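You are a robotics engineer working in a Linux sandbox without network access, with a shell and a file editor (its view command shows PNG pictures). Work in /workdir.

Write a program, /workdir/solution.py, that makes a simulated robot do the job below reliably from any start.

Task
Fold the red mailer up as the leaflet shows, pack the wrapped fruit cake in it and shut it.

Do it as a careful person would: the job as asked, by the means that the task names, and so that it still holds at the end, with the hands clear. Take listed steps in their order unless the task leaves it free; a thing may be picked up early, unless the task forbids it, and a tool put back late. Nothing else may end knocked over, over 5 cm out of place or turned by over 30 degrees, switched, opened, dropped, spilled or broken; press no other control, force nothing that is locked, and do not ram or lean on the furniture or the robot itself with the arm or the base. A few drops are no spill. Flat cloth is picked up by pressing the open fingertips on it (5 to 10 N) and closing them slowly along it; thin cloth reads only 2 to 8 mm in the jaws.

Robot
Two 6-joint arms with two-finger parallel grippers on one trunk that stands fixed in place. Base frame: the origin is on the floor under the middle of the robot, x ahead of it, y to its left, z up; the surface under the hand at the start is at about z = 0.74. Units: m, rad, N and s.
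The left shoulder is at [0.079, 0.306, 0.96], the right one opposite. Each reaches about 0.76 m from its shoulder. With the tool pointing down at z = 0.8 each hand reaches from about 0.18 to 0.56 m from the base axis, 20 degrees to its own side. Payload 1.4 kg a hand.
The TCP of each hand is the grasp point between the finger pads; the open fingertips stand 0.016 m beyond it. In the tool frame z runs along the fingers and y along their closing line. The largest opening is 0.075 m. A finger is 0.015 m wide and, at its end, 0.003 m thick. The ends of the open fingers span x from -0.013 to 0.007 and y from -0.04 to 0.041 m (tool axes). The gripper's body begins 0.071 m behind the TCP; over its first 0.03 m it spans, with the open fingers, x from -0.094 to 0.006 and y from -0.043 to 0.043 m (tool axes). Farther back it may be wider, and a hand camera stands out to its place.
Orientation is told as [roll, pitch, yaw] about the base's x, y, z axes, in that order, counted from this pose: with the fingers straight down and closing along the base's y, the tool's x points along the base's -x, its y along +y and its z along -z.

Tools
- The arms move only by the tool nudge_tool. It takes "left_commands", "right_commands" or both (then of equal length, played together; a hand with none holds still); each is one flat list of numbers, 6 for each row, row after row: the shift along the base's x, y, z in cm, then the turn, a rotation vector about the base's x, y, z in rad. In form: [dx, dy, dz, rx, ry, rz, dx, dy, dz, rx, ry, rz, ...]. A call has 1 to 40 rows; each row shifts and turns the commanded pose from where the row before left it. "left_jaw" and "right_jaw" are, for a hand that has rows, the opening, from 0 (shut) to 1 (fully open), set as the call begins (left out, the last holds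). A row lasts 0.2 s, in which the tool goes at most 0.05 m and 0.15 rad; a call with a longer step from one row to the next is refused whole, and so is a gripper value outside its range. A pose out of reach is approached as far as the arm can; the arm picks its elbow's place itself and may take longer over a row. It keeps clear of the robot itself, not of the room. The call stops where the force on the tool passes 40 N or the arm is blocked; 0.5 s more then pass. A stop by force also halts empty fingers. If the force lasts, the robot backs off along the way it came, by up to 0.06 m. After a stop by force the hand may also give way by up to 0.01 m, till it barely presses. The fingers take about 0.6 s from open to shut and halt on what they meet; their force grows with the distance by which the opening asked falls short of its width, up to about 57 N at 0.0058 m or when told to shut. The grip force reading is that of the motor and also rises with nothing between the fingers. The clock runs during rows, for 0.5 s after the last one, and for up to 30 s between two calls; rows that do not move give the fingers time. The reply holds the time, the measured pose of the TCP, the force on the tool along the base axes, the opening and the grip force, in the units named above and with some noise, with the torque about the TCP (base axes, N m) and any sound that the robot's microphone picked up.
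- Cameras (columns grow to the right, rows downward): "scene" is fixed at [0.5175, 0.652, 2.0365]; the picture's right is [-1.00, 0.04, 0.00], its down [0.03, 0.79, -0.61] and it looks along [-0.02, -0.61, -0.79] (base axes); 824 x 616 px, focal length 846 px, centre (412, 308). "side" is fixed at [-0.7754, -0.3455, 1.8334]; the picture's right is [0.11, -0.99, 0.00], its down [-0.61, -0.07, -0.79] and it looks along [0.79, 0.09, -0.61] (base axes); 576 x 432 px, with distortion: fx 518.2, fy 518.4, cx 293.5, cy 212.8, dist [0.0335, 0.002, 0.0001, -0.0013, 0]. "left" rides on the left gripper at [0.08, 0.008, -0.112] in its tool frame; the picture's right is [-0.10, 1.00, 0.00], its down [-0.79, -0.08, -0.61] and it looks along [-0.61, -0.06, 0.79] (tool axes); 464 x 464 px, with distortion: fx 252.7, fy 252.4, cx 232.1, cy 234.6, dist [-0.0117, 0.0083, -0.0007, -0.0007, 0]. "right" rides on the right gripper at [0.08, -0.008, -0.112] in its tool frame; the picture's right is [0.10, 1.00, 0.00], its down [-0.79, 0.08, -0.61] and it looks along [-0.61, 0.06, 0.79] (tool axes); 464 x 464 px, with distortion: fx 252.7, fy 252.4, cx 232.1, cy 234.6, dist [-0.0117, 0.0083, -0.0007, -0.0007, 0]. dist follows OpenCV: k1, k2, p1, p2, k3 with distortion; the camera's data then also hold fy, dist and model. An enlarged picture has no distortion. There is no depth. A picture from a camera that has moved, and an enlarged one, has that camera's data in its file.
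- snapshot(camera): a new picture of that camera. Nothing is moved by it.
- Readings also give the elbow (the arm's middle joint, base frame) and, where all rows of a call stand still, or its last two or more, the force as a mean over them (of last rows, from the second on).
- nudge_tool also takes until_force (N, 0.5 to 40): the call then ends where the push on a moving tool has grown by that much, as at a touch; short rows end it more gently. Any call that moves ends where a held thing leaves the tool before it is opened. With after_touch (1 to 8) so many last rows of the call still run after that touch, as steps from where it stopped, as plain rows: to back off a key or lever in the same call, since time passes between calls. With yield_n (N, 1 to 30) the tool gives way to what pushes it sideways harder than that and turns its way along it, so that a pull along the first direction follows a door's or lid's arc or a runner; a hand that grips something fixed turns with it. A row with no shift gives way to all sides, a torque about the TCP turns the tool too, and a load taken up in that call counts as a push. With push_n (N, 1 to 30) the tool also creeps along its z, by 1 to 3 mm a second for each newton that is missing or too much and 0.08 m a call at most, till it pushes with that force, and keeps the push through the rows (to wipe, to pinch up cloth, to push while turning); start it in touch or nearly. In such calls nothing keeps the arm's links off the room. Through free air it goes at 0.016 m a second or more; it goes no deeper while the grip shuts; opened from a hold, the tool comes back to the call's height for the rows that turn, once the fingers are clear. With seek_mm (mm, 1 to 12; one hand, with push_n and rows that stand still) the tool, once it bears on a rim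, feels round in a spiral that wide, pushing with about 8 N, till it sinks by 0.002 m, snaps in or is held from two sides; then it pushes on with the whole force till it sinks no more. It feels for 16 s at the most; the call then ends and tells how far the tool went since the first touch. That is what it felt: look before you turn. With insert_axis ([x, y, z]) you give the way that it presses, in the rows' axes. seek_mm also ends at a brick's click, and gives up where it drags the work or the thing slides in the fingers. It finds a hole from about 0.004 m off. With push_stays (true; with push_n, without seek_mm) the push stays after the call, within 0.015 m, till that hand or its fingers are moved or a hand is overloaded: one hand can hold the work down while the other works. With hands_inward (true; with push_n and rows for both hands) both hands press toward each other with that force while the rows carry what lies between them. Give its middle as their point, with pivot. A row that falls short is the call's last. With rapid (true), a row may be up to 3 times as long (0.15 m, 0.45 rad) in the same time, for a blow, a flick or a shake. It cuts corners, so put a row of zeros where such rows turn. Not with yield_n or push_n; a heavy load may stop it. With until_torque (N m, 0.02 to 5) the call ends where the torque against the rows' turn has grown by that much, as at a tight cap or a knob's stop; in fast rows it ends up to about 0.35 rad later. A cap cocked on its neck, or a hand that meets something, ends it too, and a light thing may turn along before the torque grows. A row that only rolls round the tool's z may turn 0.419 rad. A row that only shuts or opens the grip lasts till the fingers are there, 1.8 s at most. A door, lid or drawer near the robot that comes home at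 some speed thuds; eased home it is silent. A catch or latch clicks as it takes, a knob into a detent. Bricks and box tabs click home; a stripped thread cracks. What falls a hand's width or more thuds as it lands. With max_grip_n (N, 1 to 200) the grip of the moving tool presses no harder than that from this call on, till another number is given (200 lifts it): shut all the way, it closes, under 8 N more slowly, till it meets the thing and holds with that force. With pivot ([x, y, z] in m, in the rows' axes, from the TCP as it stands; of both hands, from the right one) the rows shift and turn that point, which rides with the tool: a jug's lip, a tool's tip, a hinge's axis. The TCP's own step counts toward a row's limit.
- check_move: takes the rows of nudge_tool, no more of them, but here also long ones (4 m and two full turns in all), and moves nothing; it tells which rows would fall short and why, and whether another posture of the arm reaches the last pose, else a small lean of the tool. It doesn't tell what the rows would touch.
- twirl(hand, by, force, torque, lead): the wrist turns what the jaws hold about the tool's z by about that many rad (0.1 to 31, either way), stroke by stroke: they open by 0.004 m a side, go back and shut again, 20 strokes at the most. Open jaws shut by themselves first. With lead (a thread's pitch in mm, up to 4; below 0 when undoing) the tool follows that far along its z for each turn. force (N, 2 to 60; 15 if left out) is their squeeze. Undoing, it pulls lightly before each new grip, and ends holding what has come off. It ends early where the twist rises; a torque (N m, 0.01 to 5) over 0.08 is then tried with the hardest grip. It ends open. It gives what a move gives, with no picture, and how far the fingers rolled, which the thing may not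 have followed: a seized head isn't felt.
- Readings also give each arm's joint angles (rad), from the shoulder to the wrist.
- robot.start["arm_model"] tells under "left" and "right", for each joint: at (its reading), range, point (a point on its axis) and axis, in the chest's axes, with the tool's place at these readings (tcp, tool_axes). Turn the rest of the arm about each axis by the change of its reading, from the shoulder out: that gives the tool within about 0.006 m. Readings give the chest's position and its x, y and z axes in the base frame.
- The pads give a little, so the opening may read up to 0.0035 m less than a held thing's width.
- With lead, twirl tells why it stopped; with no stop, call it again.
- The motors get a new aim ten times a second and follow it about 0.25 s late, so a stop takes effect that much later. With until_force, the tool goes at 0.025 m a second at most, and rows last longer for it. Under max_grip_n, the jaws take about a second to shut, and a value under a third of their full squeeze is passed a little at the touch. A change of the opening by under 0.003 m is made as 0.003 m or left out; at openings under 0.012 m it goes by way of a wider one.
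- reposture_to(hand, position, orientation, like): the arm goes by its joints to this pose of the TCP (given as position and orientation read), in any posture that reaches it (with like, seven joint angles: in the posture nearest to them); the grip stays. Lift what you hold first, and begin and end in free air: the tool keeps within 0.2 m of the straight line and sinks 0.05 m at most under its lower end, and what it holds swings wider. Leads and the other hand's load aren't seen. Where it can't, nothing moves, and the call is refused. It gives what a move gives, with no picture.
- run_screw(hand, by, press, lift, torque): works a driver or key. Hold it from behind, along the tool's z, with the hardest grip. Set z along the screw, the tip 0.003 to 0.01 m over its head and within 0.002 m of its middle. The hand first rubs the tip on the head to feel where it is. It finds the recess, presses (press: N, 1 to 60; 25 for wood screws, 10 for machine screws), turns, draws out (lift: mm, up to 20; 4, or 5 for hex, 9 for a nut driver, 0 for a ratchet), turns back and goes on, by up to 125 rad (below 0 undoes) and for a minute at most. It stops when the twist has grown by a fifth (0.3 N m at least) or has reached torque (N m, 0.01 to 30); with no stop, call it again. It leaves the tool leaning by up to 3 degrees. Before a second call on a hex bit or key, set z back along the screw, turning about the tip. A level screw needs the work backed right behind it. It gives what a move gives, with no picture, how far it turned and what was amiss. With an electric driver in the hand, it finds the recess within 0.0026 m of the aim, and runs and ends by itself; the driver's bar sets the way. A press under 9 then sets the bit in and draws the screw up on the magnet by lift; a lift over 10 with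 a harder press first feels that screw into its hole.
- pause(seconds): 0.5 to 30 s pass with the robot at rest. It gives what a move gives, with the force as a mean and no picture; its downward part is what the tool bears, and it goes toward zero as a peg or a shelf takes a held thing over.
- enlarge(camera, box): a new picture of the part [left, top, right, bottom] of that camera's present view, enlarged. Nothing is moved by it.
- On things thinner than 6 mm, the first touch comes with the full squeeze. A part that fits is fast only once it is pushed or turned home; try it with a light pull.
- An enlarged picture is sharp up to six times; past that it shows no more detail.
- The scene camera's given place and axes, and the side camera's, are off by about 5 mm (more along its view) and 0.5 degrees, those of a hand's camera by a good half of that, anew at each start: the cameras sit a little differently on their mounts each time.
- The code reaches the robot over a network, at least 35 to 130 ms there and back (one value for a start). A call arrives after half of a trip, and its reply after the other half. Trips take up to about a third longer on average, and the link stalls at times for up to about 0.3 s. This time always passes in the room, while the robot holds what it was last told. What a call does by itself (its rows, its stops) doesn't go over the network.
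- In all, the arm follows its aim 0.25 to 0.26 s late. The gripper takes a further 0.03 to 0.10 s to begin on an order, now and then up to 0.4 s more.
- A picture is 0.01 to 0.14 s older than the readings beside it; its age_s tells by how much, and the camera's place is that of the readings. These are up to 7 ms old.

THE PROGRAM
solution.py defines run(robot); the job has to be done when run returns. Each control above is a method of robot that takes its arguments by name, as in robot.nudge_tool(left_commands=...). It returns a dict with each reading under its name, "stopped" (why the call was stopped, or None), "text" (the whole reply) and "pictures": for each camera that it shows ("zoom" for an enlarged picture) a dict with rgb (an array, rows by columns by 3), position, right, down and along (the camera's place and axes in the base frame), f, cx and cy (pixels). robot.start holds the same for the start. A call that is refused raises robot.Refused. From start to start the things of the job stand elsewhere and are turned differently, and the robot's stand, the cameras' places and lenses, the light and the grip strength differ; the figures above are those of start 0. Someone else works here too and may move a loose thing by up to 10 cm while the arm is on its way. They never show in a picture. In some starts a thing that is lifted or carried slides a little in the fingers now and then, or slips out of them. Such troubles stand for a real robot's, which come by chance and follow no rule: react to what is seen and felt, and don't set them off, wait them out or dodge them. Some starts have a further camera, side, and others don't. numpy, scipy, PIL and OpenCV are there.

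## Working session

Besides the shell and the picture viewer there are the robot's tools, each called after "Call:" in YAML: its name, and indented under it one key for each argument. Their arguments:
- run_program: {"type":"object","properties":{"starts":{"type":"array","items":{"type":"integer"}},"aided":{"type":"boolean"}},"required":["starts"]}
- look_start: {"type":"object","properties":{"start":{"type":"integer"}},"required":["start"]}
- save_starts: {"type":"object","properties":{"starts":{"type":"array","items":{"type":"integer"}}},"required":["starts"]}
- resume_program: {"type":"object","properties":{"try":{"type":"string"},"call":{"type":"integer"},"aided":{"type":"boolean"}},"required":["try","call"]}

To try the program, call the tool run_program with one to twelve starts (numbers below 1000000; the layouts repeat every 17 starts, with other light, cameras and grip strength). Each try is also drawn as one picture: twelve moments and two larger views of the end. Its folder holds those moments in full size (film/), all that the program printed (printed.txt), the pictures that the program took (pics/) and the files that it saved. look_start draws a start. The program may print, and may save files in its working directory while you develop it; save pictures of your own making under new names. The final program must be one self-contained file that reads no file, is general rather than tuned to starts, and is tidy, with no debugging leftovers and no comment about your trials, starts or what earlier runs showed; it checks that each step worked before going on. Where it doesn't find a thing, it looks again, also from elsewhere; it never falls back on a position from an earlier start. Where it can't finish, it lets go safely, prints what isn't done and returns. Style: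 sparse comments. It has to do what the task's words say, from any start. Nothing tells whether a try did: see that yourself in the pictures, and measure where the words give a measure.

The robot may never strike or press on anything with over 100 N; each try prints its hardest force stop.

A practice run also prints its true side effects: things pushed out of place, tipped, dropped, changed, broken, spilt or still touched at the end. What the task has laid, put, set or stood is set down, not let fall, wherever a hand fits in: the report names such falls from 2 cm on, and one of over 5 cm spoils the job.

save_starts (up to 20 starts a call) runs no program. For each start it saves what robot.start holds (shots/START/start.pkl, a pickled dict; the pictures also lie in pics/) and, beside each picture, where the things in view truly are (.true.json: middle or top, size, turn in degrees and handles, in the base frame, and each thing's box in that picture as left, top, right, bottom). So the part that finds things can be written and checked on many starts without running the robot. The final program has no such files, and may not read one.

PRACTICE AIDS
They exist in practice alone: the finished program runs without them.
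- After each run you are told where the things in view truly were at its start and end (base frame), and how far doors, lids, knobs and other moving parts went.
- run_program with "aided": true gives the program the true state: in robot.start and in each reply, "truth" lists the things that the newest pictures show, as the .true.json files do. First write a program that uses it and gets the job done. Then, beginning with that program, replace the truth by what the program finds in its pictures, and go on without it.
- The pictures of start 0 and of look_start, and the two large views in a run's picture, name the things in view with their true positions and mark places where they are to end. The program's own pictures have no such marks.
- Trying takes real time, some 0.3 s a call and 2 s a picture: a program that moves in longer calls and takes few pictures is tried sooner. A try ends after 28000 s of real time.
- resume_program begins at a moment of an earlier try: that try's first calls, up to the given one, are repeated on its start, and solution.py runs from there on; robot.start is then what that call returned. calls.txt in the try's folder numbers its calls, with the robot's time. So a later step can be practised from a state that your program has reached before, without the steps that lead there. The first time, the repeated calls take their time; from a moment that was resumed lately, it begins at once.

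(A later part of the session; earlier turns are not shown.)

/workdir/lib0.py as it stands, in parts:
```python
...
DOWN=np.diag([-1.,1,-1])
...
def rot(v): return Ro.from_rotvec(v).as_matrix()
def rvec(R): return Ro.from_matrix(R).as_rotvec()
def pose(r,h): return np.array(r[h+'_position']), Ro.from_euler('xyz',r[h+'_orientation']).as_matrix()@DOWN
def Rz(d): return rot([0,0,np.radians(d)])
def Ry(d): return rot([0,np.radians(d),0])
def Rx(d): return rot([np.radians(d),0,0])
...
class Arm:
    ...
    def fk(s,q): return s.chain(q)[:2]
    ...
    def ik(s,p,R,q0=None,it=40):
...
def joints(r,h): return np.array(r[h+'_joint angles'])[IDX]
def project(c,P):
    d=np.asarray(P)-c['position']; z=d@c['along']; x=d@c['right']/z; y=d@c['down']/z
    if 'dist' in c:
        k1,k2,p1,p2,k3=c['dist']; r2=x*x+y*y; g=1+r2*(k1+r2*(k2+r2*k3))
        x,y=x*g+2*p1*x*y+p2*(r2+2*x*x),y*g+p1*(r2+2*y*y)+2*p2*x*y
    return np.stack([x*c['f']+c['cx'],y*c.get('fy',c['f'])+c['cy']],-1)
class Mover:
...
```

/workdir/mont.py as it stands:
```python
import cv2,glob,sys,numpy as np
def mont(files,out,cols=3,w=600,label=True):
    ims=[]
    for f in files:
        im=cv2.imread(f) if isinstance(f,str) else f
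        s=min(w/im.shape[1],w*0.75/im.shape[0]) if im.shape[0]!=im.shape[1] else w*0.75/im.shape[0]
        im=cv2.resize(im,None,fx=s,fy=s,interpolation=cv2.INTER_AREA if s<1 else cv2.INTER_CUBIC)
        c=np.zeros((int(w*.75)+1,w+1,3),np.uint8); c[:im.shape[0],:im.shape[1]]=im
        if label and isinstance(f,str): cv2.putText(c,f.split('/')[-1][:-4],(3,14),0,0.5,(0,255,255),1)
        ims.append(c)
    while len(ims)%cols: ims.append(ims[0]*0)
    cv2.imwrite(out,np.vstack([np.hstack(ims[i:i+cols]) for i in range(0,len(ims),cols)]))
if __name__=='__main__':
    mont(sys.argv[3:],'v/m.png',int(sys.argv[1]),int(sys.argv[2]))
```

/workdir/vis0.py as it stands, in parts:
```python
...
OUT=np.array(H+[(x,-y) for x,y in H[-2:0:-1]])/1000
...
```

```bash
cd /workdir
cat > lib1.py <<'E'
DQ={'right':np.radians([-0.6,1.2,-1.5,2.2,1.4,-1.4]),'left':np.radians([0,-0.8,1.8,-1.8,-0.3,4.2])}
SH={'red mailer ':'','right ':'R','left ':'L','front ':'f','back ':'b',' wall':'W','wall':'W','outer':'o','inner':'i',' ':''}
def short(n):
    for a,b in SH.items(): n=n.replace(a,b)
    return n
class Rig(Mover):
    def __init__(s,robot,cen,psi,start=None):
        Mover.__init__(s,robot); s.st=start or robot.start; s.arm={h:Arm(s.st,h) for h in DQ}; s.c=np.r_[cen,0.74]; s.B=Rz(psi); s.at={h:s.tip(h) for h in DQ}
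    def tip(s,h):
        q=joints(s.r,h); p,R=s.arm[h].fk(q+DQ[h]); p0,R0=s.arm[h].fk(q); p=p+pose(s.r,h)[0]-p0
        return s.B.T@(p+R[:,2]*0.016-s.c)*1000,s.B.T@R
    def tocmd(s,h,p,R,q):
        R=s.B@R; q,e=s.arm[h].ik(s.c+s.B@np.array(p)/1000-R[:,2]*0.016,R,q)
        if e>0.002: print('IK',h,np.round(p),round(e,4),np.round(q,2))
        return s.arm[h].fk(q-DQ[h]),q
    def path(s,tag='',step=25,turn=7,hold=0,kw=None,**ways):
        kw=dict(kw or {}); rows={}
        for h,w in ways.items():
            q=joints(s.r,h); rows[h]=[]
            for p,R in w:
                p=np.array(p,float); p0,R0=s.at[h]; R=R0 if R is None else R; v=rvec(R@R0.T)
                n=max(1,int(np.ceil(np.linalg.norm(p-p0)/step)),int(np.ceil(np.degrees(np.linalg.norm(v))/turn)))
                for k in range(1,n+1):
                    (a,A),q=s.tocmd(h,p0+(p-p0)*k/n,rot(v*k/n)@R0,q)
                    rows[h].append([float(x) for x in np.r_[(a-s.cmd[h][0])*100,rvec(A@s.cmd[h][1].T)]]); s.cmd[h]=(a,A)
                s.at[h]=(p,R)
        n=max(map(len,rows.values()))+hold
        for i in range(0,n,40):
            for h in rows: kw[h+'_commands']=sum((rows[h]+[[0]*6]*n)[i:min(n,i+40)],[])
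            s.r=s.robot.nudge_tool(**kw)
            if s.r['stopped']: print('STOP',s.r['stopped']); break
        s.say(tag,ways)
    def say(s,tag,hs=('left','right')):
        o=tag
        for h in hs: o+=' %s tip%s err%s F%s'%(h[0],np.round(s.tip(h)[0]).astype(int),np.round(s.tip(h)[0]-s.at[h][0]).astype(int),np.round(s.B.T@s.r[h+'_ft_force']).astype(int))
        for l in s.r['text'].split('\n'):
            if 'sound' in l or 'hear' in l: o+=' '+l
        print(o,s.truth())
    def truth(s):
        o=''
        for t in s.r.get('truth',[]):
            if t['name']=='red mailer': o='box%s %s/%s '%(np.round(s.B.T@(t['centre']-s.c)*1000).astype(int),t['yaw']+90,t['tilt'])+o
            elif abs(t.get('now',0))>0.5: o+='%s=%d '%(short(t['name']),t['now'])
        return o
    def look(s,p=(0,0,30),w=260,cam='scene'):
        u,v=project(s.st['pictures'][cam],s.c+s.B@np.array(p)/1000)
        return s.robot.enlarge(camera=cam,box=[int(u-w*2/3),int(v-w/2),int(u+w*2/3),int(v+w/2)])
def T(yaw,pitch=0,roll=0): return Rz(yaw)@Ry(-pitch)@Rx(roll)@DOWN
E
cat > e2.py <<'E'
def run(robot):
    M=Rig(robot,[0.37,-0.065],-27)
    M.path(right=[((25,-70,60),T(90,20))],left=[((-135,60,120),T(0,0))],kw=dict(left_jaw=0,right_jaw=0))
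    for z in (10,5,0,-5,-10,-15,-20): M.path('z%d'%z,right=[((25,-70,z),None)],hold=2)
    M.path(left=[((-140,60,20),T(0,20,0))])
    for z in (5,0,-3,-6): M.path('z%d'%z,left=[((-140,60,z),None)],hold=2)
    M.look((-120,60,10),120)
    for x in (-134,-128,-122,-116,-110): M.path('x%d'%x,left=[((x,60,-3),None)],hold=2)
    M.look((-120,60,10),120); robot.snapshot(camera='left')
    for z in (2,6,10,15,20,30): M.path('z%d'%z,left=[((-110,60,z),None)],hold=2)
    M.look((-120,60,10),120); robot.snapshot(camera='left')
    M.path(left=[((-110,60,100),None)])
E
cat > b.sh <<'E'
cat lib0.py lib1.py $1 > solution.py
E
sh b.sh e2.py
```

```text
(no output)
```

Call:
run_program:
  starts: [2]
  aided: true

```text
start 2: the program ran to its end; ended at 32 s after 30 calls; force stops 1, the hardest at 50 N; side effects: cake box is still touched; picture: runs/006_start2/film.png
truly, at the start (base frame, m): red mailer middle [0.37, -0.065, 0.741], turned -117.0 degrees; wrapped fruit cake middle [0.632, 0.167, 0.759], turned 20.0 degrees; red mailer inside top [0.374, -0.066, 0.743], turned -117.0 degrees; red mailer left front ear middle [0.35, 0.095, 0.741], turned to -0.0 degrees (shut 90.0, open 0.0); red mailer right outer wall middle [0.306, -0.189, 0.741], turned to 0.0 degrees (shut 90.0, open 0.0); red mailer right front ear middle [0.228, -0.14, 0.741], turned to -0.0 degrees (shut 90.0, open 0.0); red mailer right wall top middle [0.29, -0.22, 0.741], turned to 0.0 degrees (shut 90.0, open 0.0); red mailer front wall middle [0.288, -0.022, 0.741], turned to 0.0 degrees (shut 90.0, open 0.0); red mailer right inner wall middle [0.275, -0.25, 0.741], turned to 0.0 degrees (shut 90.0, open 0.0); red mailer right back ear middle [0.391, -0.224, 0.741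], turned to 0.0 degrees (shut 90.0, open 0.0); red mailer left outer wall middle [0.435, 0.06, 0.741], turned to 0.0 degrees (shut 90.0, open 0.0); red mailer left wall top middle [0.451, 0.091, 0.741], turned to 0.0 degrees (shut 90.0, open 0.0); red mailer back wall middle [0.453, -0.107, 0.741], turned to -0.0 degrees (shut 90.0, open 0.0); red mailer left inner wall middle [0.466, 0.121, 0.741], turned to 0.0 degrees (shut 90.0, open 0.0); red mailer right lid wing middle [0.48, -0.256, 0.741], turned to 0.0 degrees (shut 90.0, open 0.0); red mailer lid middle [0.534, -0.149, 0.741], turned to -0.0 degrees (shut 90.0, open 0.0)
truly, at the end (base frame, m): red mailer middle [0.371, -0.064, 0.741], turned -117.0 degrees; wrapped fruit cake middle [0.632, 0.167, 0.759], turned 20.0 degrees; red mailer inside top [0.374, -0.066, 0.743], turned -117.0 degrees; red mailer right outer wall middle [0.307, -0.189, 0.742], turned to 0.1 degrees (shut 90.0, open 0.0); red mailer right back ear middle [0.392, -0.224, 0.742], turned to 0.1 degrees (shut 90.0, open 0.0); red mailer right wall top middle [0.291, -0.22, 0.742], turned to -0.0 degrees (shut 90.0, open 0.0); red mailer back wall middle [0.453, -0.107, 0.741], turned to 0.0 degrees (shut 90.0, open 0.0); red mailer right front ear middle [0.228, -0.14, 0.742], turned to 0.0 degrees (shut 90.0, open 0.0); red mailer right inner wall middle [0.275, -0.25, 0.742], turned to -0.0 degrees (shut 90.0, open 0.0); red mailer front wall middle [0.288, -0.022, 0.742], turned to 0.0 degrees (shut 90.0, open 0.0); red mailer left front ear middle [0.35, 0.095, 0.742], turned to -0.0 degrees (shut 90.0, open 0.0); red mailer right lid wing middle [0.48, -0.256, 0.741], turned to 0.0 degrees (shut 90.0, open 0.0); red mailer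 lid middle [0.535, -0.149, 0.742], turned to -0.0 degrees (shut 90.0, open 0.0); red mailer left outer wall middle [0.435, 0.06, 0.742], turned to 0.0 degrees (shut 90.0, open 0.0); red mailer left back ear middle [0.513, 0.011, 0.742], turned to 0.0 degrees (shut 90.0, open 0.0); red mailer left wall top middle [0.451, 0.091, 0.742], turned to -0.0 degrees (shut 90.0, open 0.0)
truly, parts that move: red mailer left front ear turns from 90 (shut) to 0 (open) degrees: -0 at the start, -0 to -0 on the way, -0 at the end; red mailer right outer wall turns from 90 (shut) to 0 (open) degrees: 0 at the start, 0 to 0.1 on the way, 0.1 at the end; red mailer right front ear turns from 90 (shut) to 0 (open) degrees: -0 at the start, -0 to -0 on the way, 0 at the end; red mailer right wall top turns from 90 (shut) to 0 (open) degrees: 0 at the start, 0 to 0 on the way, -0 at the end; red mailer front wall turns from 90 (shut) to 0 (open) degrees: 0 at the start, 0 to 0 on the way, 0 at the end; red mailer right inner wall turns from 90 (shut) to 0 (open) degrees: 0 at the start, 0 to 0 on the way, -0 at the end; red mailer right back ear turns from 90 (shut) to 0 (open) degrees: 0 at the start, 0 to 0.1 on the way, 0.1 at the end; red mailer left outer wall turns from 90 (shut) to 0 (open) degrees: 0 at the start, 0 to 0 on the way, 0 at the end
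 r tip[ 24 -69  61] err[-1  1  1] F[-1  1  1] l tip[-135   60  121] err[0 0 1] F[0 0 0] box[0 0 1] -27.0/0 
z10 r tip[ 24 -71  10] err[-1 -1  0] F[1 0 2] box[0 0 1] -27.0/0 
z5 r tip[ 25 -71   5] err[ 0 -1  0] F[ 0 -1  1] box[0 0 1] -27.0/0 
z0 r tip[ 24 -72   3] err[-1 -2  3] F[-2 -2 12] box[0 0 1] -27.0/0 
z-5 r tip[ 24 -72   2] err[-1 -2  7] F[-4 -6 26] box[0 1 1] -27.0/0 
z-10 r tip[ 22 -73  -2] err[-3 -3  8] F[-4 -7 34] box[0 1 1] -27.0/0 
STOP stopped in row 2 (right hand): the force on the tool passed its limit at 50 N (the readings are from after the stop); the commanded pose is now the measured one
z-15 r tip[ 24 -72   3] err[-1 -2 18] F[-2 -2 17] box[0 1 1] -27.0/0 
z-20 r tip[ 23 -72   0] err[-2 -2 20] F[-2 -4 30] box[0 1 1] -27.0/0 
 l tip[-140   60   27] err[0 0 7] F[3 0 8] box[0 1 1] -27.0/0 
z5 l tip[-140   60   27] err[ 0  0 22] F[2 1 6] box[0 1 1] -27.0/0 
z0 l tip[-140   60   27] err[ 0  0 27] F[2 0 4] box[0 1 1] -27.0/0 
z-3 l tip[-140   60   27] err[ 0  0 30] F[2 2 4] box[0 1 1] -27.0/0 
z-6 l tip[-140   60   27] err[ 0  0 33] F[2 1 4] box[0 1 1] -27.0/0 
x-134 l tip[-134   59   29] err[ 0 -1 32] F[-1  0  0] box[0 1 1] -27.0/0 
x-128 l tip[-128   59   28] err[ 0 -1 31] F[-1  0  0] box[0 1 1] -27.0/0 
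x-122 l tip[-122   60   28] err[ 0  0 31] F[-2  0  0] box[0 1 1] -27.0/0 
x-116 l tip[-116   59   29] err[ 0 -1 32] F[-1  0  0] box[0 1 1] -27.0/0 
x-110 l tip[-109   59   29] err[ 1 -1 32] F[-1  0  0] box[0 1 1] -27.0/0 
z2 l tip[-110   60   33] err[ 0  0 31] F[ 1  0 -1] box[0 1 1] -27.0/0 
z6 l tip[-110   60   36] err[ 0  0 30] F[0 0 0] box[0 1 1] -27.0/0 
z10 l tip[-109   60   40] err[ 1  0 30] F[ 0  0 -1] box[0 1 1] -27.0/0 
z15 l tip[-110   60   46] err[ 0  0 31] F[ 0  0 -1] box[0 1 1] -27.0/0 
z20 l tip[-110   61   51] err[ 0  1 31] F[0 0 0] box[0 1 1] -27.0/0 
z30 l tip[-110   59   61] err[ 0 -1 31] F[0 0 0] box[0 1 1] -27.0/0 
 l tip[-111   60  131] err[-1  0 31] F[1 1 0] box[0 1 1] -27.0/0
```

```bash
cd /workdir; python3 mont.py 3 600 runs/006_start2/pics/0[1-9]*.png runs/006_start2/film/05*.png; cat runs/006_start2/printed.txt | head -3
```

```text
 r tip[ 24 -69  61] err[-1  1  1] F[-1  1  1] l tip[-135   60  121] err[0 0 1] F[0 0 0] box[0 0 1] -27.0/0 
z10 r tip[ 24 -71  10] err[-1 -1  0] F[1 0 2] box[0 0 1] -27.0/0 
z5 r tip[ 25 -71   5] err[ 0 -1  0] F[ 0 -1  1] box[0 0 1] -27.0/0 
```

View /workdir/v/m.png

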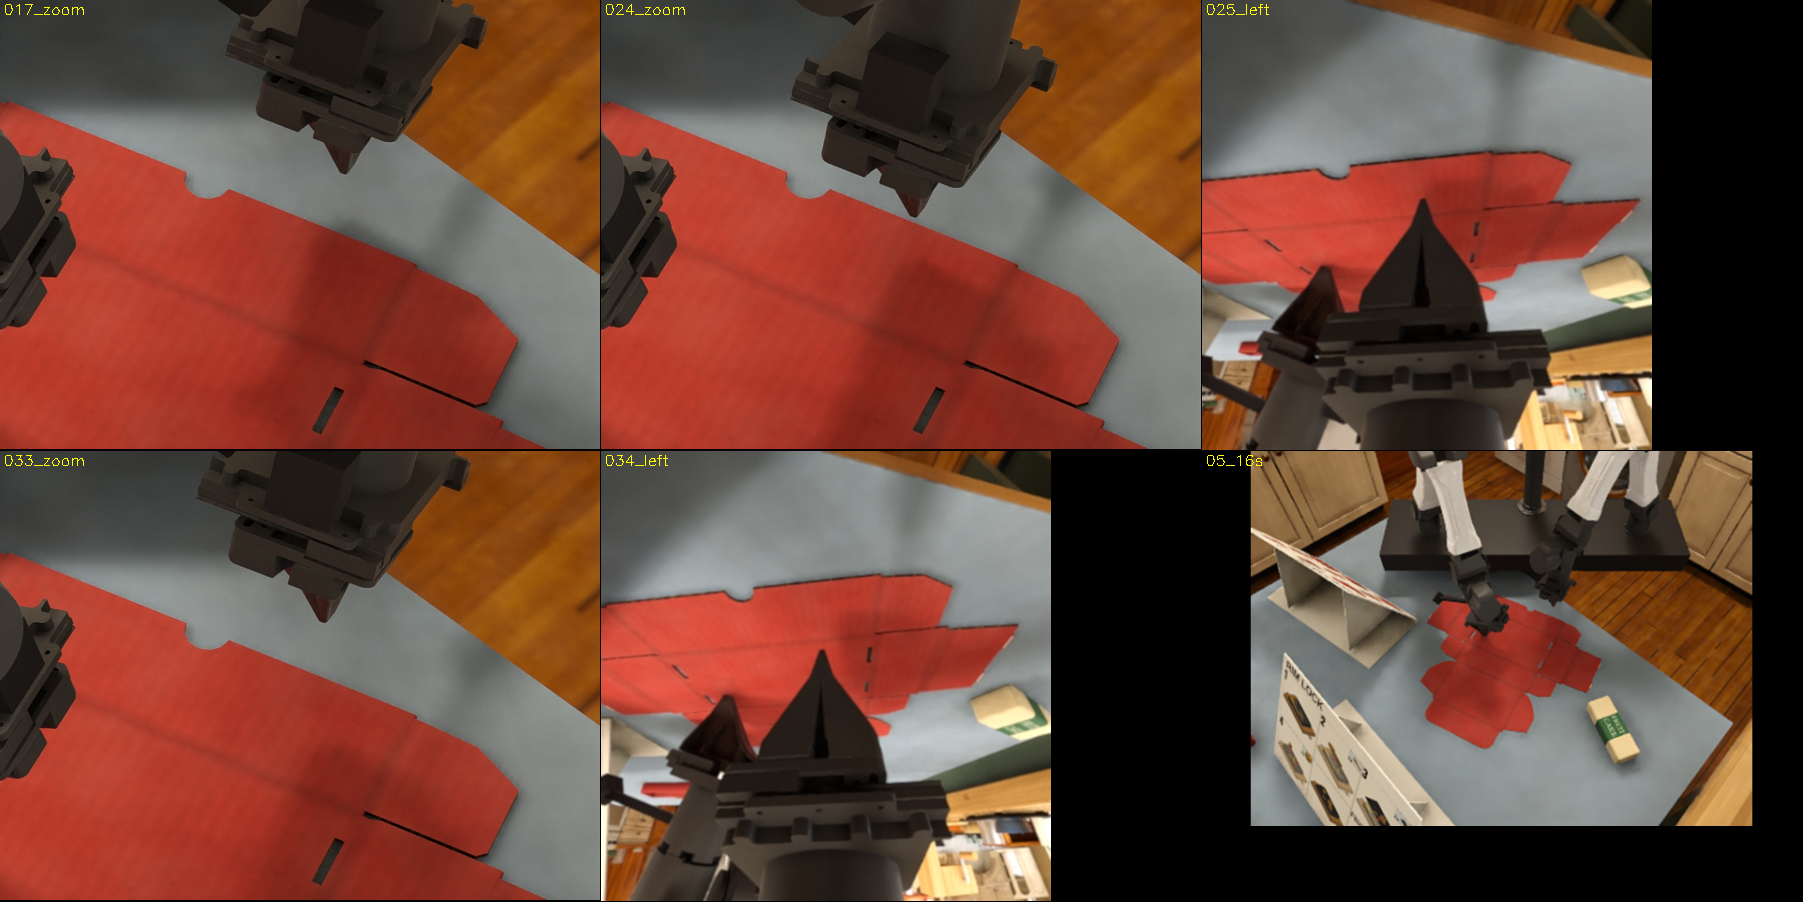

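```bash
cd /workdir; cat > top.py <<'E'
from lib0 import *
from mont import mont
import json,sys
def truth(i):
    T={}
    for cam in ['scene','side','left','right']:
        try:
            for t in json.load(open(f'shots/{i}/pics/000_{cam}.true.json'))['things']: T.setdefault(t['name'],t)
        except FileNotFoundError: pass
    return T
def top(c,z,k=400,x0=-0.2,x1=1.0,y0=-0.8,y1=0.6):
    X,Y=np.meshgrid(np.arange(x1,x0,-1/k),np.arange(y1,y0,-1/k),indexing='ij')
    uv=project(c,np.dstack([X,Y,X*0+z])).astype('f4')
    im=cv2.remap(c['rgb'][...,::-1],uv[...,0],uv[...,1],cv2.INTER_LINEAR)
    for x in np.arange(x0,x1,.1): cv2.line(im,(0,int((x1-x)*k)),(9999,int((x1-x)*k)),(0,255,0) if abs(x)<.01 else (0,130,130))
    for y in np.arange(y0,y1,.1): cv2.line(im,(int((y1-y)*k),0),(int((y1-y)*k),9999),(0,255,0) if abs(y)<.01 else (0,130,130))
    return im
if __name__=='__main__':
    S=lambda i:pickle.load(open(f'shots/{i}/start.pkl','rb'))['pictures']
    ims=[top(S(i)['scene'],0.893,x1=0.4) for i in (6,2,13)]
    a=np.hstack(ims)
    ims=[top(S(i)['scene'],0.74) for i in (9,2,13,0,5,14)]
    cv2.imwrite('v/m.png',np.vstack([a,np.hstack(ims[:3]),np.hstack(ims[3:])]))
E
python3 top.py
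```

```text
(no output)
```

View /workdir/v/m.png

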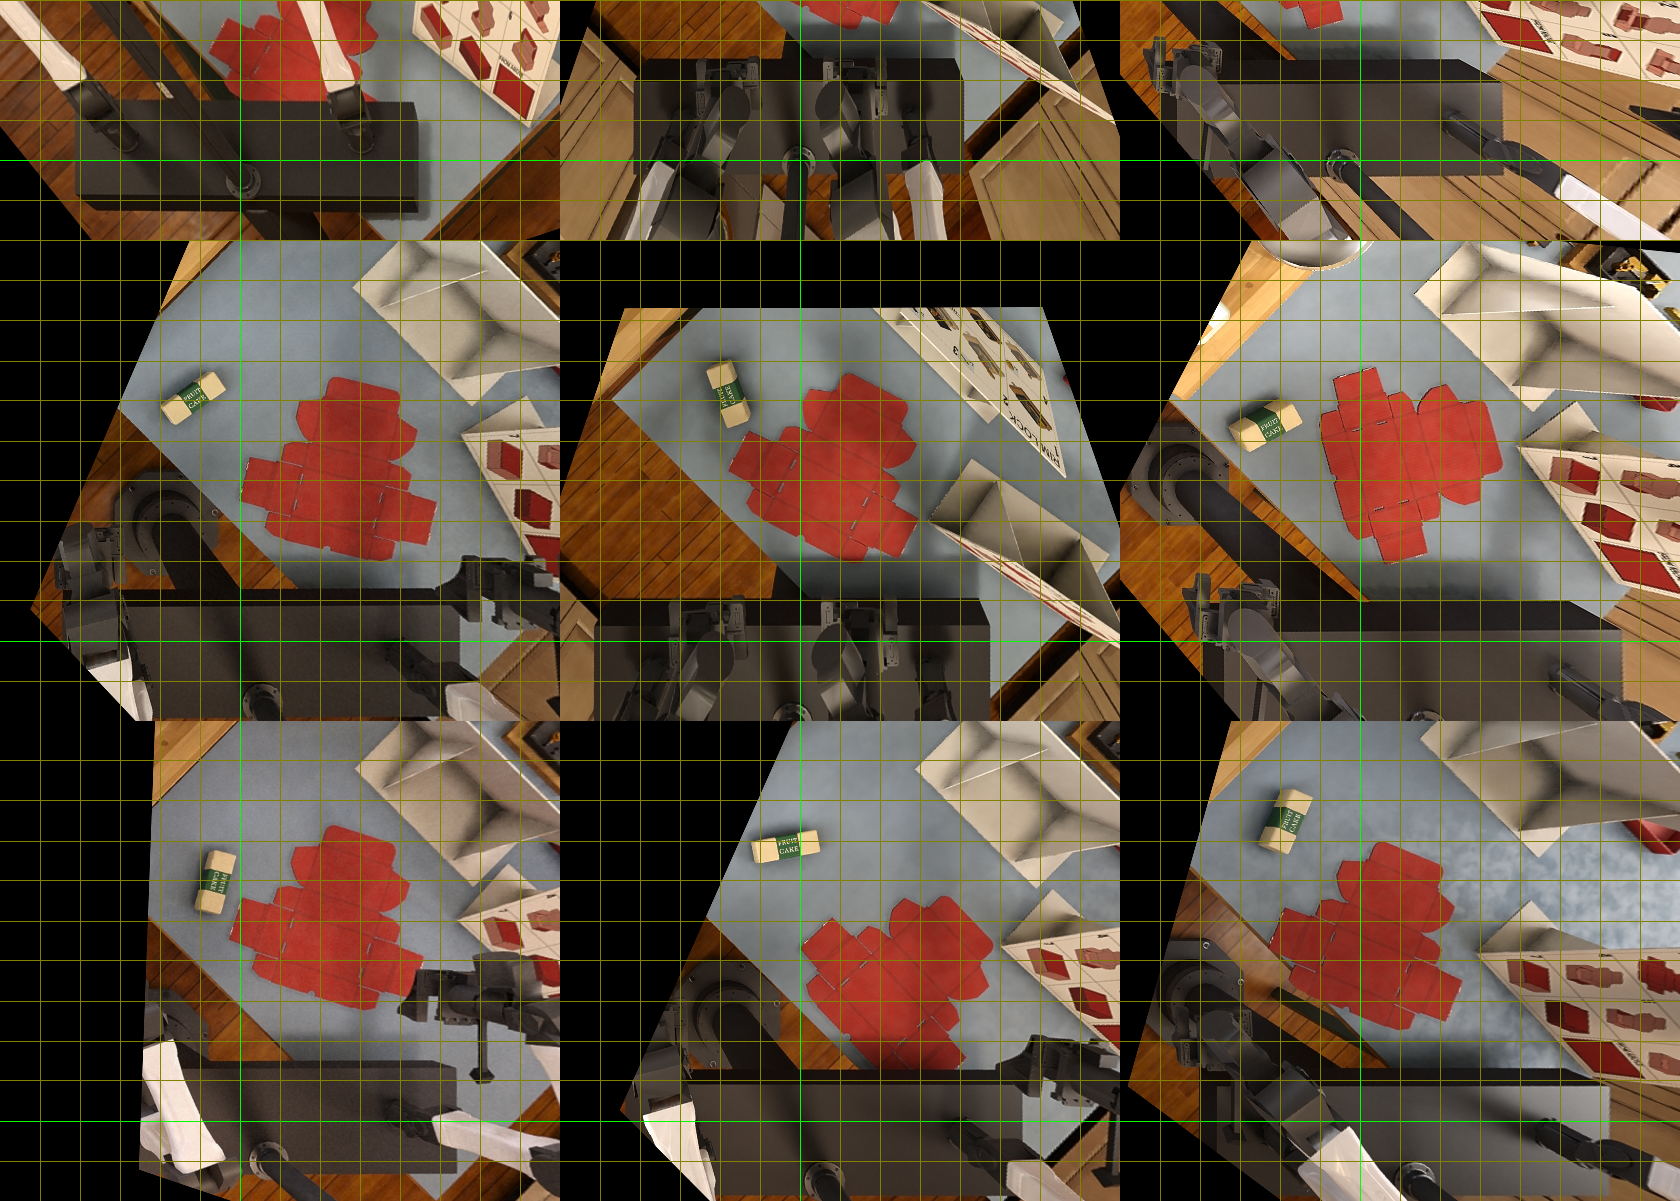

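```bash
cd /workdir
python3 - <<'E'
s=open('/workdir/lib1.py').read()
s=s.replace("""            if 'sound' in l or 'hear' in l: o+=' '+l""","""            if not l.startswith(('t:','left_','right_','left joints','right joints','chest')): o+=' <'+l+'>'""")
open('/workdir/lib1.py','w').write(s)
E
cat > e2.py <<'E'
def run(robot):
    M=Rig(robot,[0.37,-0.065],-27)
    M.path(right=[((25,-20,60),T(90,30))],left=[((-135,60,160),T(-90,0))],kw=dict(left_jaw=0,right_jaw=0))
    M.path('hold',right=[((25,-20,10),None),((25,-20,-1),None)],hold=2)
    M.path(left=[((-135,60,20),T(-90,0,0))])
    M.path(left=[((-135,60,20),Ry(-12)@T(-90,0,0))])
    for z in (3,0,-2): M.path('z%d'%z,left=[((-135,60,z),None)],hold=2)
    for x in (-128,-124,-120,-116): M.path('x%d'%x,left=[((x,60,-1),None)],hold=2)
    M.look((-120,60,10),120); robot.snapshot(camera='left')
    for z in (2,5,10,15,20): M.path('z%d'%z,left=[((-116,60,z),None)],hold=2)
    M.look((-120,60,10),120); robot.snapshot(camera='left')
    for x,z in ((-100,25),(-85,30),(-70,40),(-60,45)): M.path('x%d'%x,left=[((x,60,z),None)],hold=2)
    M.path('back',left=[((-120,60,50),None)],hold=4)
    M.look((-120,60,10),200)
E
sh b.sh e2.py
```

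```text
(no output)
```

Call:
run_program:
  starts: [2]
  aided: true

```text
start 2: the program ran to its end; ended at 31 s after 26 calls; force stops 1, the hardest at 40 N; side effects: cake box is still touched; picture: runs/007_start2/film.png
truly, at the start (base frame, m): red mailer middle [0.37, -0.065, 0.741], turned -117.0 degrees; wrapped fruit cake middle [0.632, 0.167, 0.759], turned 20.0 degrees; red mailer inside top [0.374, -0.066, 0.743], turned -117.0 degrees; red mailer left front ear middle [0.35, 0.095, 0.741], turned to -0.0 degrees (shut 90.0, open 0.0); red mailer right outer wall middle [0.306, -0.189, 0.741], turned to 0.0 degrees (shut 90.0, open 0.0); red mailer right front ear middle [0.228, -0.14, 0.741], turned to -0.0 degrees (shut 90.0, open 0.0); red mailer right wall top middle [0.29, -0.22, 0.741], turned to 0.0 degrees (shut 90.0, open 0.0); red mailer front wall middle [0.288, -0.022, 0.741], turned to 0.0 degrees (shut 90.0, open 0.0); red mailer right inner wall middle [0.275, -0.25, 0.741], turned to 0.0 degrees (shut 90.0, open 0.0); red mailer right back ear middle [0.391, -0.224, 0.741], turned to 0.0 degrees (shut 90.0, open 0.0); red mailer left outer wall middle [0.435, 0.06, 0.741], turned to 0.0 degrees (shut 90.0, open 0.0); red mailer left wall top middle [0.451, 0.091, 0.741], turned to 0.0 degrees (shut 90.0, open 0.0); red mailer back wall middle [0.453, -0.107, 0.741], turned to -0.0 degrees (shut 90.0, open 0.0); red mailer left inner wall middle [0.466, 0.121, 0.741], turned to 0.0 degrees (shut 90.0, open 0.0); red mailer right lid wing middle [0.48, -0.256, 0.741], turned to 0.0 degrees (shut 90.0, open 0.0); red mailer lid middle [0.534, -0.149, 0.741], turned to -0.0 degrees (shut 90.0, open 0.0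)
truly, at the end (base frame, m): red mailer middle [0.371, -0.064, 0.741], turned -117.0 degrees; wrapped fruit cake middle [0.632, 0.167, 0.759], turned 20.0 degrees; red mailer inside top [0.374, -0.066, 0.743], turned -117.0 degrees; red mailer back wall middle [0.454, -0.107, 0.741], turned to 0.0 degrees (shut 90.0, open 0.0); red mailer front wall middle [0.288, -0.022, 0.741], turned to 0.0 degrees (shut 90.0, open 0.0); red mailer left front ear middle [0.35, 0.095, 0.741], turned to -0.0 degrees (shut 90.0, open 0.0); red mailer right outer wall middle [0.307, -0.189, 0.742], turned to 0.0 degrees (shut 90.0, open 0.0); red mailer right back ear middle [0.392, -0.224, 0.742], turned to 0.0 degrees (shut 90.0, open 0.0); red mailer right wall top middle [0.291, -0.22, 0.742], turned to -0.0 degrees (shut 90.0, open 0.0); red mailer right front ear middle [0.229, -0.14, 0.742], turned to 0.0 degrees (shut 90.0, open 0.0); red mailer left outer wall middle [0.435, 0.06, 0.741], turned to 0.0 degrees (shut 90.0, open 0.0); red mailer lid middle [0.535, -0.149, 0.741], turned to -0.0 degrees (shut 90.0, open 0.0); red mailer left back ear middle [0.513, 0.011, 0.742], turned to 0.0 degrees (shut 90.0, open 0.0); red mailer right inner wall middle [0.275, -0.25, 0.742], turned to -0.0 degrees (shut 90.0, open 0.0); red mailer left wall top middle [0.451, 0.091, 0.741], turned to -0.0 degrees (shut 90.0, open 0.0); red mailer right lid wing middle [0.481, -0.256, 0.741], turned to 0.0 degrees (shut 90.0, open 0.0)
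truly, parts that move: red mailer left front ear turns from 90 (shut) to 0 (open) degrees: -0 at the start, -0 to -0 on the way, -0 at the end; red mailer right outer wall turns from 90 (shut) to 0 (open) degrees: 0 at the start, 0 to 0 on the way, 0 at the end; red mailer right front ear turns from 90 (shut) to 0 (open) degrees: -0 at the start, -0 to -0 on the way, 0 at the end; red mailer right wall top turns from 90 (shut) to 0 (open) degrees: 0 at the start, 0 to 0 on the way, -0 at the end; red mailer front wall turns from 90 (shut) to 0 (open) degrees: 0 at the start, 0 to 0 on the way, 0 at the end; red mailer right inner wall turns from 90 (shut) to 0 (open) degrees: 0 at the start, 0 to 0 on the way, -0 at the end; red mailer right back ear turns from 90 (shut) to 0 (open) degrees: 0 at the start, 0 to 0 on the way, 0 at the end; red mailer left outer wall turns from 90 (shut) to 0 (open) degrees: 0 at the start, 0 to 0 on the way, 0 at the end
): the force on the tool passed its limit at 40 N (the readings are from after the stop); the commanded pose is now the measured one
hold r tip[ 25 -21   6] err[ 0 -1  7] F[ 0 -1  1] <stops so far: 1, the hardest at 40 N> <stopped in row 5 (right hand): the force on the tool passed its limit at 40 N (the readings are from after the stop); the commanded pose is now the measured one> box[0 1 1] -27.0/0 
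 l tip[-136   59   23] err[-1 -1  3] F[-1  1  1] <stops so far: 1, the hardest at 40 N> box[0 1 1] -27.0/0 
 l tip[-136   59   22] err[-1 -1  2] F[ 2 -1  0] <stops so far: 1, the hardest at 40 N> box[0 1 1] -27.0/0 
z3 l tip[-137   59    6] err[-2 -1  3] F[0 0 1] <stops so far: 1, the hardest at 40 N> box[0 1 1] -27.0/0 
z0 l tip[-137   60    2] err[-2  0  2] F[0 0 0] <stops so far: 1, the hardest at 40 N> box[0 1 1] -27.0/0 
z-2 l tip[-137   60    0] err[-2  0  2] F[0 0 1] <stops so far: 1, the hardest at 40 N> box[0 1 1] -27.0/0 
x-128 l tip[-136   61    0] err[-8  1  1] F[-3  0  3] <stops so far: 1, the hardest at 40 N> box[0 1 1] -27.0/0 
x-124 l tip[-135   61    0] err[-11   1   1] F[-5 -1  7] <stops so far: 1, the hardest at 40 N> box[0 1 1] -27.0/0 
x-120 l tip[-135   61    0] err[-15   1   1] F[-7 -1 10] <stops so far: 1, the hardest at 40 N> box[0 1 1] -27.0/0 
x-116 l tip[-135   62    0] err[-19   2   1] F[-7 -2 12] <stops so far: 1, the hardest at 40 N> box[0 1 1] -27.0/0 
z2 l tip[-135   62    0] err[-19   2  -2] F[-6 -2  6] <stops so far: 1, the hardest at 40 N> box[0 1 1] -27.0/0 
z5 l tip[-121   59    4] err[-5 -1 -1] F[0 1 0] <stops so far: 1, the hardest at 40 N> box[0 1 1] -27.0/0 
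z10 l tip[-119   58   10] err[-3 -2  0] F[-1 -1 -1] <stops so far: 1, the hardest at 40 N> box[0 1 1] -27.0/0 
z15 l tip[-119   58   14] err[-3 -2 -1] F[ 0 -1  0] <stops so far: 1, the hardest at 40 N> box[0 1 1] -27.0/0 
z20 l tip[-119   58   19] err[-3 -2 -1] F[1 0 0] <stops so far: 1, the hardest at 40 N> box[0 1 1] -27.0/0 
x-100 l tip[-101   57   26] err[-1 -3  1] F[0 0 1] <stops so far: 1, the hardest at 40 N> box[0 1 1] -27.0/0 
x-85 l tip[-86  59  31] err[-1 -1  1] F[-1  0  0] <stops so far: 1, the hardest at 40 N> box[0 1 1] -27.0/0 
x-70 l tip[-71  59  42] err[-1 -1  2] F[-1  1  0] <stops so far: 1, the hardest at 40 N> box[0 1 1] -27.0/0 
x-60 l tip[-60  60  46] err[0 0 1] F[-1  1 -1] <stops so far: 1, the hardest at 40 N> box[0 1 1] -27.0/0 
back l tip[-122   59   51] err[-2 -1  1] F[ 0 -1  0] <stops so far: 1, the hardest at 40 N> box[0 1 1] -27.0/0
```

```bash
cd /workdir; python3 - <<'E'
s=open('/workdir/lib1.py').read()
s=s.replace("'right joints','chest')","'right joints','chest','stops so')").replace("if s.r['stopped']: print('STOP',s.r['stopped']); break","""if s.r['stopped']:
                for h in rows: s.cmd[h]=pose(s.r,h); s.at[h]=s.tip(h)
                break""").replace("        s.say(tag,ways)","        if tag or s.r['stopped']: s.say(tag,ways)")
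s=s.replace("np.round(s.tip(h)[0]).astype(int),np.round(s.tip(h)[0]-s.at[h][0]).astype(int),np.round(s.B.T@s.r[h+'_ft_force']).astype(int)","f1(s.tip(h)[0]),f1(s.tip(h)[0]-s.at[h][0]),f1(s.B.T@s.r.get(h+'_mean force',s.r[h+'_ft_force']))")
s+='''
def f1(v): return '['+' '.join('%.1f'%x for x in v)+']'
def touch(M,h,p,f=3):
    """go down at p until the force grows; returns the tip's z"""
    M.path(**{h:[(p,None)]},hold=1)
    M.path(**{h:[(np.r_[p[:2],-14],None)]},step=2,kw=dict(until_force=f))
    return M.tip(h)[0][2]
'''
s=s.replace("if tag or s.r['stopped']:","if tag or (s.r['stopped'] and 'until_force' not in kw):")
open('/workdir/lib1.py','w').write(s)
E
cat > e2.py <<'E'
def run(robot):
    M=Rig(robot,[0.37,-0.065],-27)
    M.path(right=[((25,-20,60),T(90,30))],left=[((-135,60,160),T(-90,0))],kw=dict(left_jaw=0,right_jaw=0))
    z=touch(M,'right',(25,-20,14)); M.say('t',['right']); print(M.r['stopped'])
    M.path('hold',right=[((25,-20,z-4),None)],step=1,hold=2)
    for name,R,off,jaw in (('closed0',T(-90,0),3,0),('closed-8',Ry(8)@T(-90,0),3,0),('open',Ry(-8)@T(-90,0),-37.5,1)):
        print('---',name)
        x0=-124-off
        M.path(left=[((x0-6,60,30),R)],kw=dict(left_jaw=jaw))
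        z=touch(M,'left',(x0-6,60,16)); M.say('t',['left'])
        M.path('in',left=[((x0+12,60,z+0.5),None)],step=3,hold=2)
        for k in (2,4,7,15): M.path('up',left=[((x0+12,60,z+k),None)],step=0.7,hold=2)
        M.look((-120,60,10),120)
        M.path(left=[((x0-15,60,z+15),None)])
E
sh b.sh e2.py
```

```text
(no output)
```

Call:
run_program:
  starts: [2]
  aided: true

```text
start 2: the program ran to its end; ended at 61 s after 34 calls; force stops 0; side effects: none; picture: runs/008_start2/film.png
truly, at the start (base frame, m): red mailer middle [0.37, -0.065, 0.741], turned -117.0 degrees; wrapped fruit cake middle [0.632, 0.167, 0.759], turned 20.0 degrees; red mailer inside top [0.374, -0.066, 0.743], turned -117.0 degrees; red mailer left front ear middle [0.35, 0.095, 0.741], turned to -0.0 degrees (shut 90.0, open 0.0); red mailer right outer wall middle [0.306, -0.189, 0.741], turned to 0.0 degrees (shut 90.0, open 0.0); red mailer right front ear middle [0.228, -0.14, 0.741], turned to -0.0 degrees (shut 90.0, open 0.0); red mailer right wall top middle [0.29, -0.22, 0.741], turned to 0.0 degrees (shut 90.0, open 0.0); red mailer front wall middle [0.288, -0.022, 0.741], turned to 0.0 degrees (shut 90.0, open 0.0); red mailer right inner wall middle [0.275, -0.25, 0.741], turned to 0.0 degrees (shut 90.0, open 0.0); red mailer right back ear middle [0.391, -0.224, 0.741], turned to 0.0 degrees (shut 90.0, open 0.0); red mailer left outer wall middle [0.435, 0.06, 0.741], turned to 0.0 degrees (shut 90.0, open 0.0); red mailer left wall top middle [0.451, 0.091, 0.741], turned to 0.0 degrees (shut 90.0, open 0.0); red mailer back wall middle [0.453, -0.107, 0.741], turned to -0.0 degrees (shut 90.0, open 0.0); red mailer left inner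 wall middle [0.466, 0.121, 0.741], turned to 0.0 degrees (shut 90.0, open 0.0); red mailer right lid wing middle [0.48, -0.256, 0.741], turned to 0.0 degrees (shut 90.0, open 0.0); red mailer lid middle [0.534, -0.149, 0.741], turned to -0.0 degrees (shut 90.0, open 0.0)
truly, at the end (base frame, m): red mailer middle [0.38, -0.069, 0.741], turned -119.0 degrees; wrapped fruit cake middle [0.632, 0.167, 0.759], turned 20.0 degrees; red mailer inside top [0.383, -0.07, 0.743], turned -119.0 degrees; red mailer front wall middle [0.299, -0.023, 0.742], turned to 0.4 degrees (shut 90.0, open 0.0); red mailer left front ear middle [0.364, 0.092, 0.742], turned to 0.0 degrees (shut 90.0, open 0.0); red mailer back wall middle [0.461, -0.114, 0.741], turned to -0.0 degrees (shut 90.0, open 0.0); red mailer right outer wall middle [0.312, -0.191, 0.742], turned to 0.0 degrees (shut 90.0, open 0.0); red mailer right back ear middle [0.395, -0.229, 0.742], turned to 0.0 degrees (shut 90.0, open 0.0); red mailer left outer wall middle [0.448, 0.054, 0.742], turned to 0.0 degrees (shut 90.0, open 0.0); red mailer right wall top middle [0.295, -0.221, 0.742], turned to -0.0 degrees (shut 90.0, open 0.0); red mailer right front ear middle [0.235, -0.14, 0.742], turned to 0.0 degrees (shut 90.0, open 0.0); red mailer left wall top middle [0.465, 0.084, 0.742], turned to -0.0 degrees (shut 90.0, open 0.0); red mailer lid middle [0.541, -0.158, 0.742], turned to 0.0 degrees (shut 90.0, open 0.0); red mailer left back ear middle [0.524, 0.003, 0.742], turned to 0.0 degrees (shut 90.0, open 0.0); red mailer right inner wall middle [0.278, -0.251, 0.742], turned to -0.0 degrees (shut 90.0, open 0.0); red mailer left inner wall middle [0.481, 0.114, 0.742], turned to -0.0 degrees (shut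 90.0, open 0.0)
truly, parts that move: red mailer left front ear turns from 90 (shut) to 0 (open) degrees: -0 at the start, -0 to -0 on the way, 0 at the end; red mailer right outer wall turns from 90 (shut) to 0 (open) degrees: 0 at the start, 0 to 0 on the way, 0 at the end; red mailer right front ear turns from 90 (shut) to 0 (open) degrees: -0 at the start, -0 to -0 on the way, 0 at the end; red mailer right wall top turns from 90 (shut) to 0 (open) degrees: 0 at the start, 0 to 0 on the way, -0 at the end; red mailer front wall turns from 90 (shut) to 0 (open) degrees: 0 at the start, 0 to 1 on the way, 0.4 at the end; red mailer right inner wall turns from 90 (shut) to 0 (open) degrees: 0 at the start, 0 to 0 on the way, -0 at the end; red mailer right back ear turns from 90 (shut) to 0 (open) degrees: 0 at the start, 0 to 0 on the way, 0 at the end; red mailer left outer wall turns from 90 (shut) to 0 (open) degrees: 0 at the start, 0 to 0 on the way, 0 at the end
s on the row's line, as far along as the tool got> box[0 0 1] -27.0/0 
stopped in row 6 (right hand): the force on the tool changed by as much as was asked; the commanded pose now lies on the row's line, as far along as the tool got
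hold r tip[24.0 -20.6 4.6] err[-1.0 -0.6 2.5] F[-2.1 -4.3 13.1] box[0 1 1] -27.0/0 
--- closed0
t l tip[-134.5 58.8 0.1] err[0.0 0.0 0.0] F[-0.2 -0.1 0.7] <stopped in row 11 (left hand): the force on the tool changed by as much as was asked; the commanded pose now lies on the row's line, as far along as the tool got> box[0 1 1] -27.0/0 
in l tip[-120.3 62.7 0.8] err[-5.3 2.7 0.1] F[-2.1 0.7 0.1] box[5 1 2] -28.0/0 
up l tip[-120.0 62.2 1.2] err[-5.0 2.2 -0.9] F[-1.3 0.6 -0.8] box[5 1 2] -28.0/0 
up l tip[-119.9 62.0 3.3] err[-4.9 2.0 -0.8] F[-0.8 0.5 -1.1] box[5 1 2] -29.0/0 fW=1 
up l tip[-116.4 60.5 6.0] err[-1.4 0.5 -1.2] F[-0.2 0.3 -0.2] box[5 1 1] -29.0/0 fW=0 
up l tip[-115.1 60.4 13.1] err[-0.1 0.4 -2.1] F[0.7 -0.3 -0.7] box[5 1 1] -29.0/0 fW=0 
--- closed-8
t l tip[-132.7 60.6 0.9] err[0.0 0.0 0.0] F[0.9 -0.9 1.5] <stopped in row 10 (left hand): the force on the tool changed by as much as was asked; the commanded pose now lies on the row's line, as far along as the tool got> box[5 1 1] -29.0/0 fW=0 
in l tip[-121.6 60.0 1.8] err[-6.6 -0.0 0.5] F[-1.2 -0.1 1.4] <left hand out of reach, approached as far as the arm can: row 6 (row 6: the arm would meet the other arm; short by 0.003 m and 0.0 rad)> box[5 1 1] -29.0/0 fW=0 
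up l tip[-121.9 60.4 2.2] err[-6.9 0.4 -0.6] F[0.5 -0.4 -0.6] box[5 1 1] -29.0/0 fW=0 
up l tip[-121.9 60.3 4.5] err[-6.9 0.3 -0.4] F[0.8 -1.0 -0.6] box[5 1 1] -29.0/0 fW=0 
up l tip[-122.3 60.4 6.6] err[-7.3 0.4 -1.3] F[0.6 -0.3 -0.5] box[5 1 1] -29.0/0 fW=0 
up l tip[-122.3 60.2 15.2] err[-7.3 0.2 -0.6] F[0.1 0.1 -0.5] box[5 1 1] -29.0/0 fW=0 
--- open
t l tip[-99.6 59.7 5.5] err[0.0 0.0 0.0] F[-0.5 -0.6 1.5] <stopped in row 8 (left hand): the force on the tool changed by as much as was asked; the commanded pose now lies on the row's line, as far along as the tool got> box[5 1 1] -29.0/0 fW=0 
in l tip[-76.2 60.8 5.5] err[-1.7 0.8 -0.6] F[-1.5 0.7 0.4] box[8 1 2] -29.0/0 
up l tip[-74.8 61.3 6.5] err[-0.3 1.3 -1.1] F[0.1 -0.4 -0.5] box[10  2  2] -29.0/0 
up l tip[-75.0 61.0 8.8] err[-0.5 1.0 -0.7] F[1.0 -0.4 -0.8] box[11  1  1] -29.0/0 
up l tip[-74.2 60.4 12.2] err[0.3 0.4 -0.4] F[-0.2 0.2 -0.3] box[11  1  1] -29.0/0 
up l tip[-73.6 60.3 20.3] err[0.9 0.3 -0.3] F[0.8 -0.4 -0.8] box[11  1  1] -29.0/0
```

```bash
cd /workdir
python3 - <<'E'
s=open('/workdir/lib1.py').read()
s=s.replace("""                for h in rows: s.cmd[h]=pose(s.r,h); s.at[h]=s.tip(h)
""","""                for h in rows:
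                    if 'until_force' in kw:
                        d=np.array(rows[h][-1][:3]); d/=np.linalg.norm(d); k=d*(d@(pose(s.r,h)[0]-s.cmd[h][0])); s.cmd[h]=(s.cmd[h][0]+k,s.cmd[h][1]); s.at[h]=(s.at[h][0]+1000*s.B.T@k,s.at[h][1])
                    else: s.cmd[h]=pose(s.r,h); s.at[h]=s.tip(h)
""").replace("'stops so')","'stops so','stopped')").replace("        print(o,s.truth())","        print(o,(s.r['stopped'] or '')[:60],s.truth())")
open('/workdir/lib1.py','w').write(s)
E
cat > e2.py <<'E'
def run(robot):
    M=Rig(robot,[0.37,-0.065],-27)
    M.path(right=[((40,25,60),Ry(18)@T(90,30))],left=[((-135,30,160),T(-90,0))],kw=dict(left_jaw=0,right_jaw=0))
    zr=touch(M,'right',(40,25,14))
    M.path('hold',right=[((40,25,zr-6),None)],step=1,hold=2)
    for name,R,off,jaw in (('closed0',T(-90,0),3,0),('closed-12',Ry(-12)@T(-90,0),3,0),('open',Ry(-10)@T(-90,0),-37.5,1)):
        print('---',name)
        x0=-124-off
        M.path(left=[((x0-6,30,30),R)],kw=dict(left_jaw=jaw))
        z=touch(M,'left',(x0-6,30,16))
        M.path('in',left=[((x0+25,30,z+0.5),None)],right=[((20,25,zr-6),None)],step=3,hold=2)
        for k in (2,4,8): M.path('up',left=[((x0+25,30,z+k),None)],step=0.7,hold=2)
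        M.look((-120,30,10),120)
        M.path(left=[((x0-15,30,z+15),None)],right=[((40,25,zr-6),None)])
E
sh b.sh e2.py
```

```text
(no output)
```

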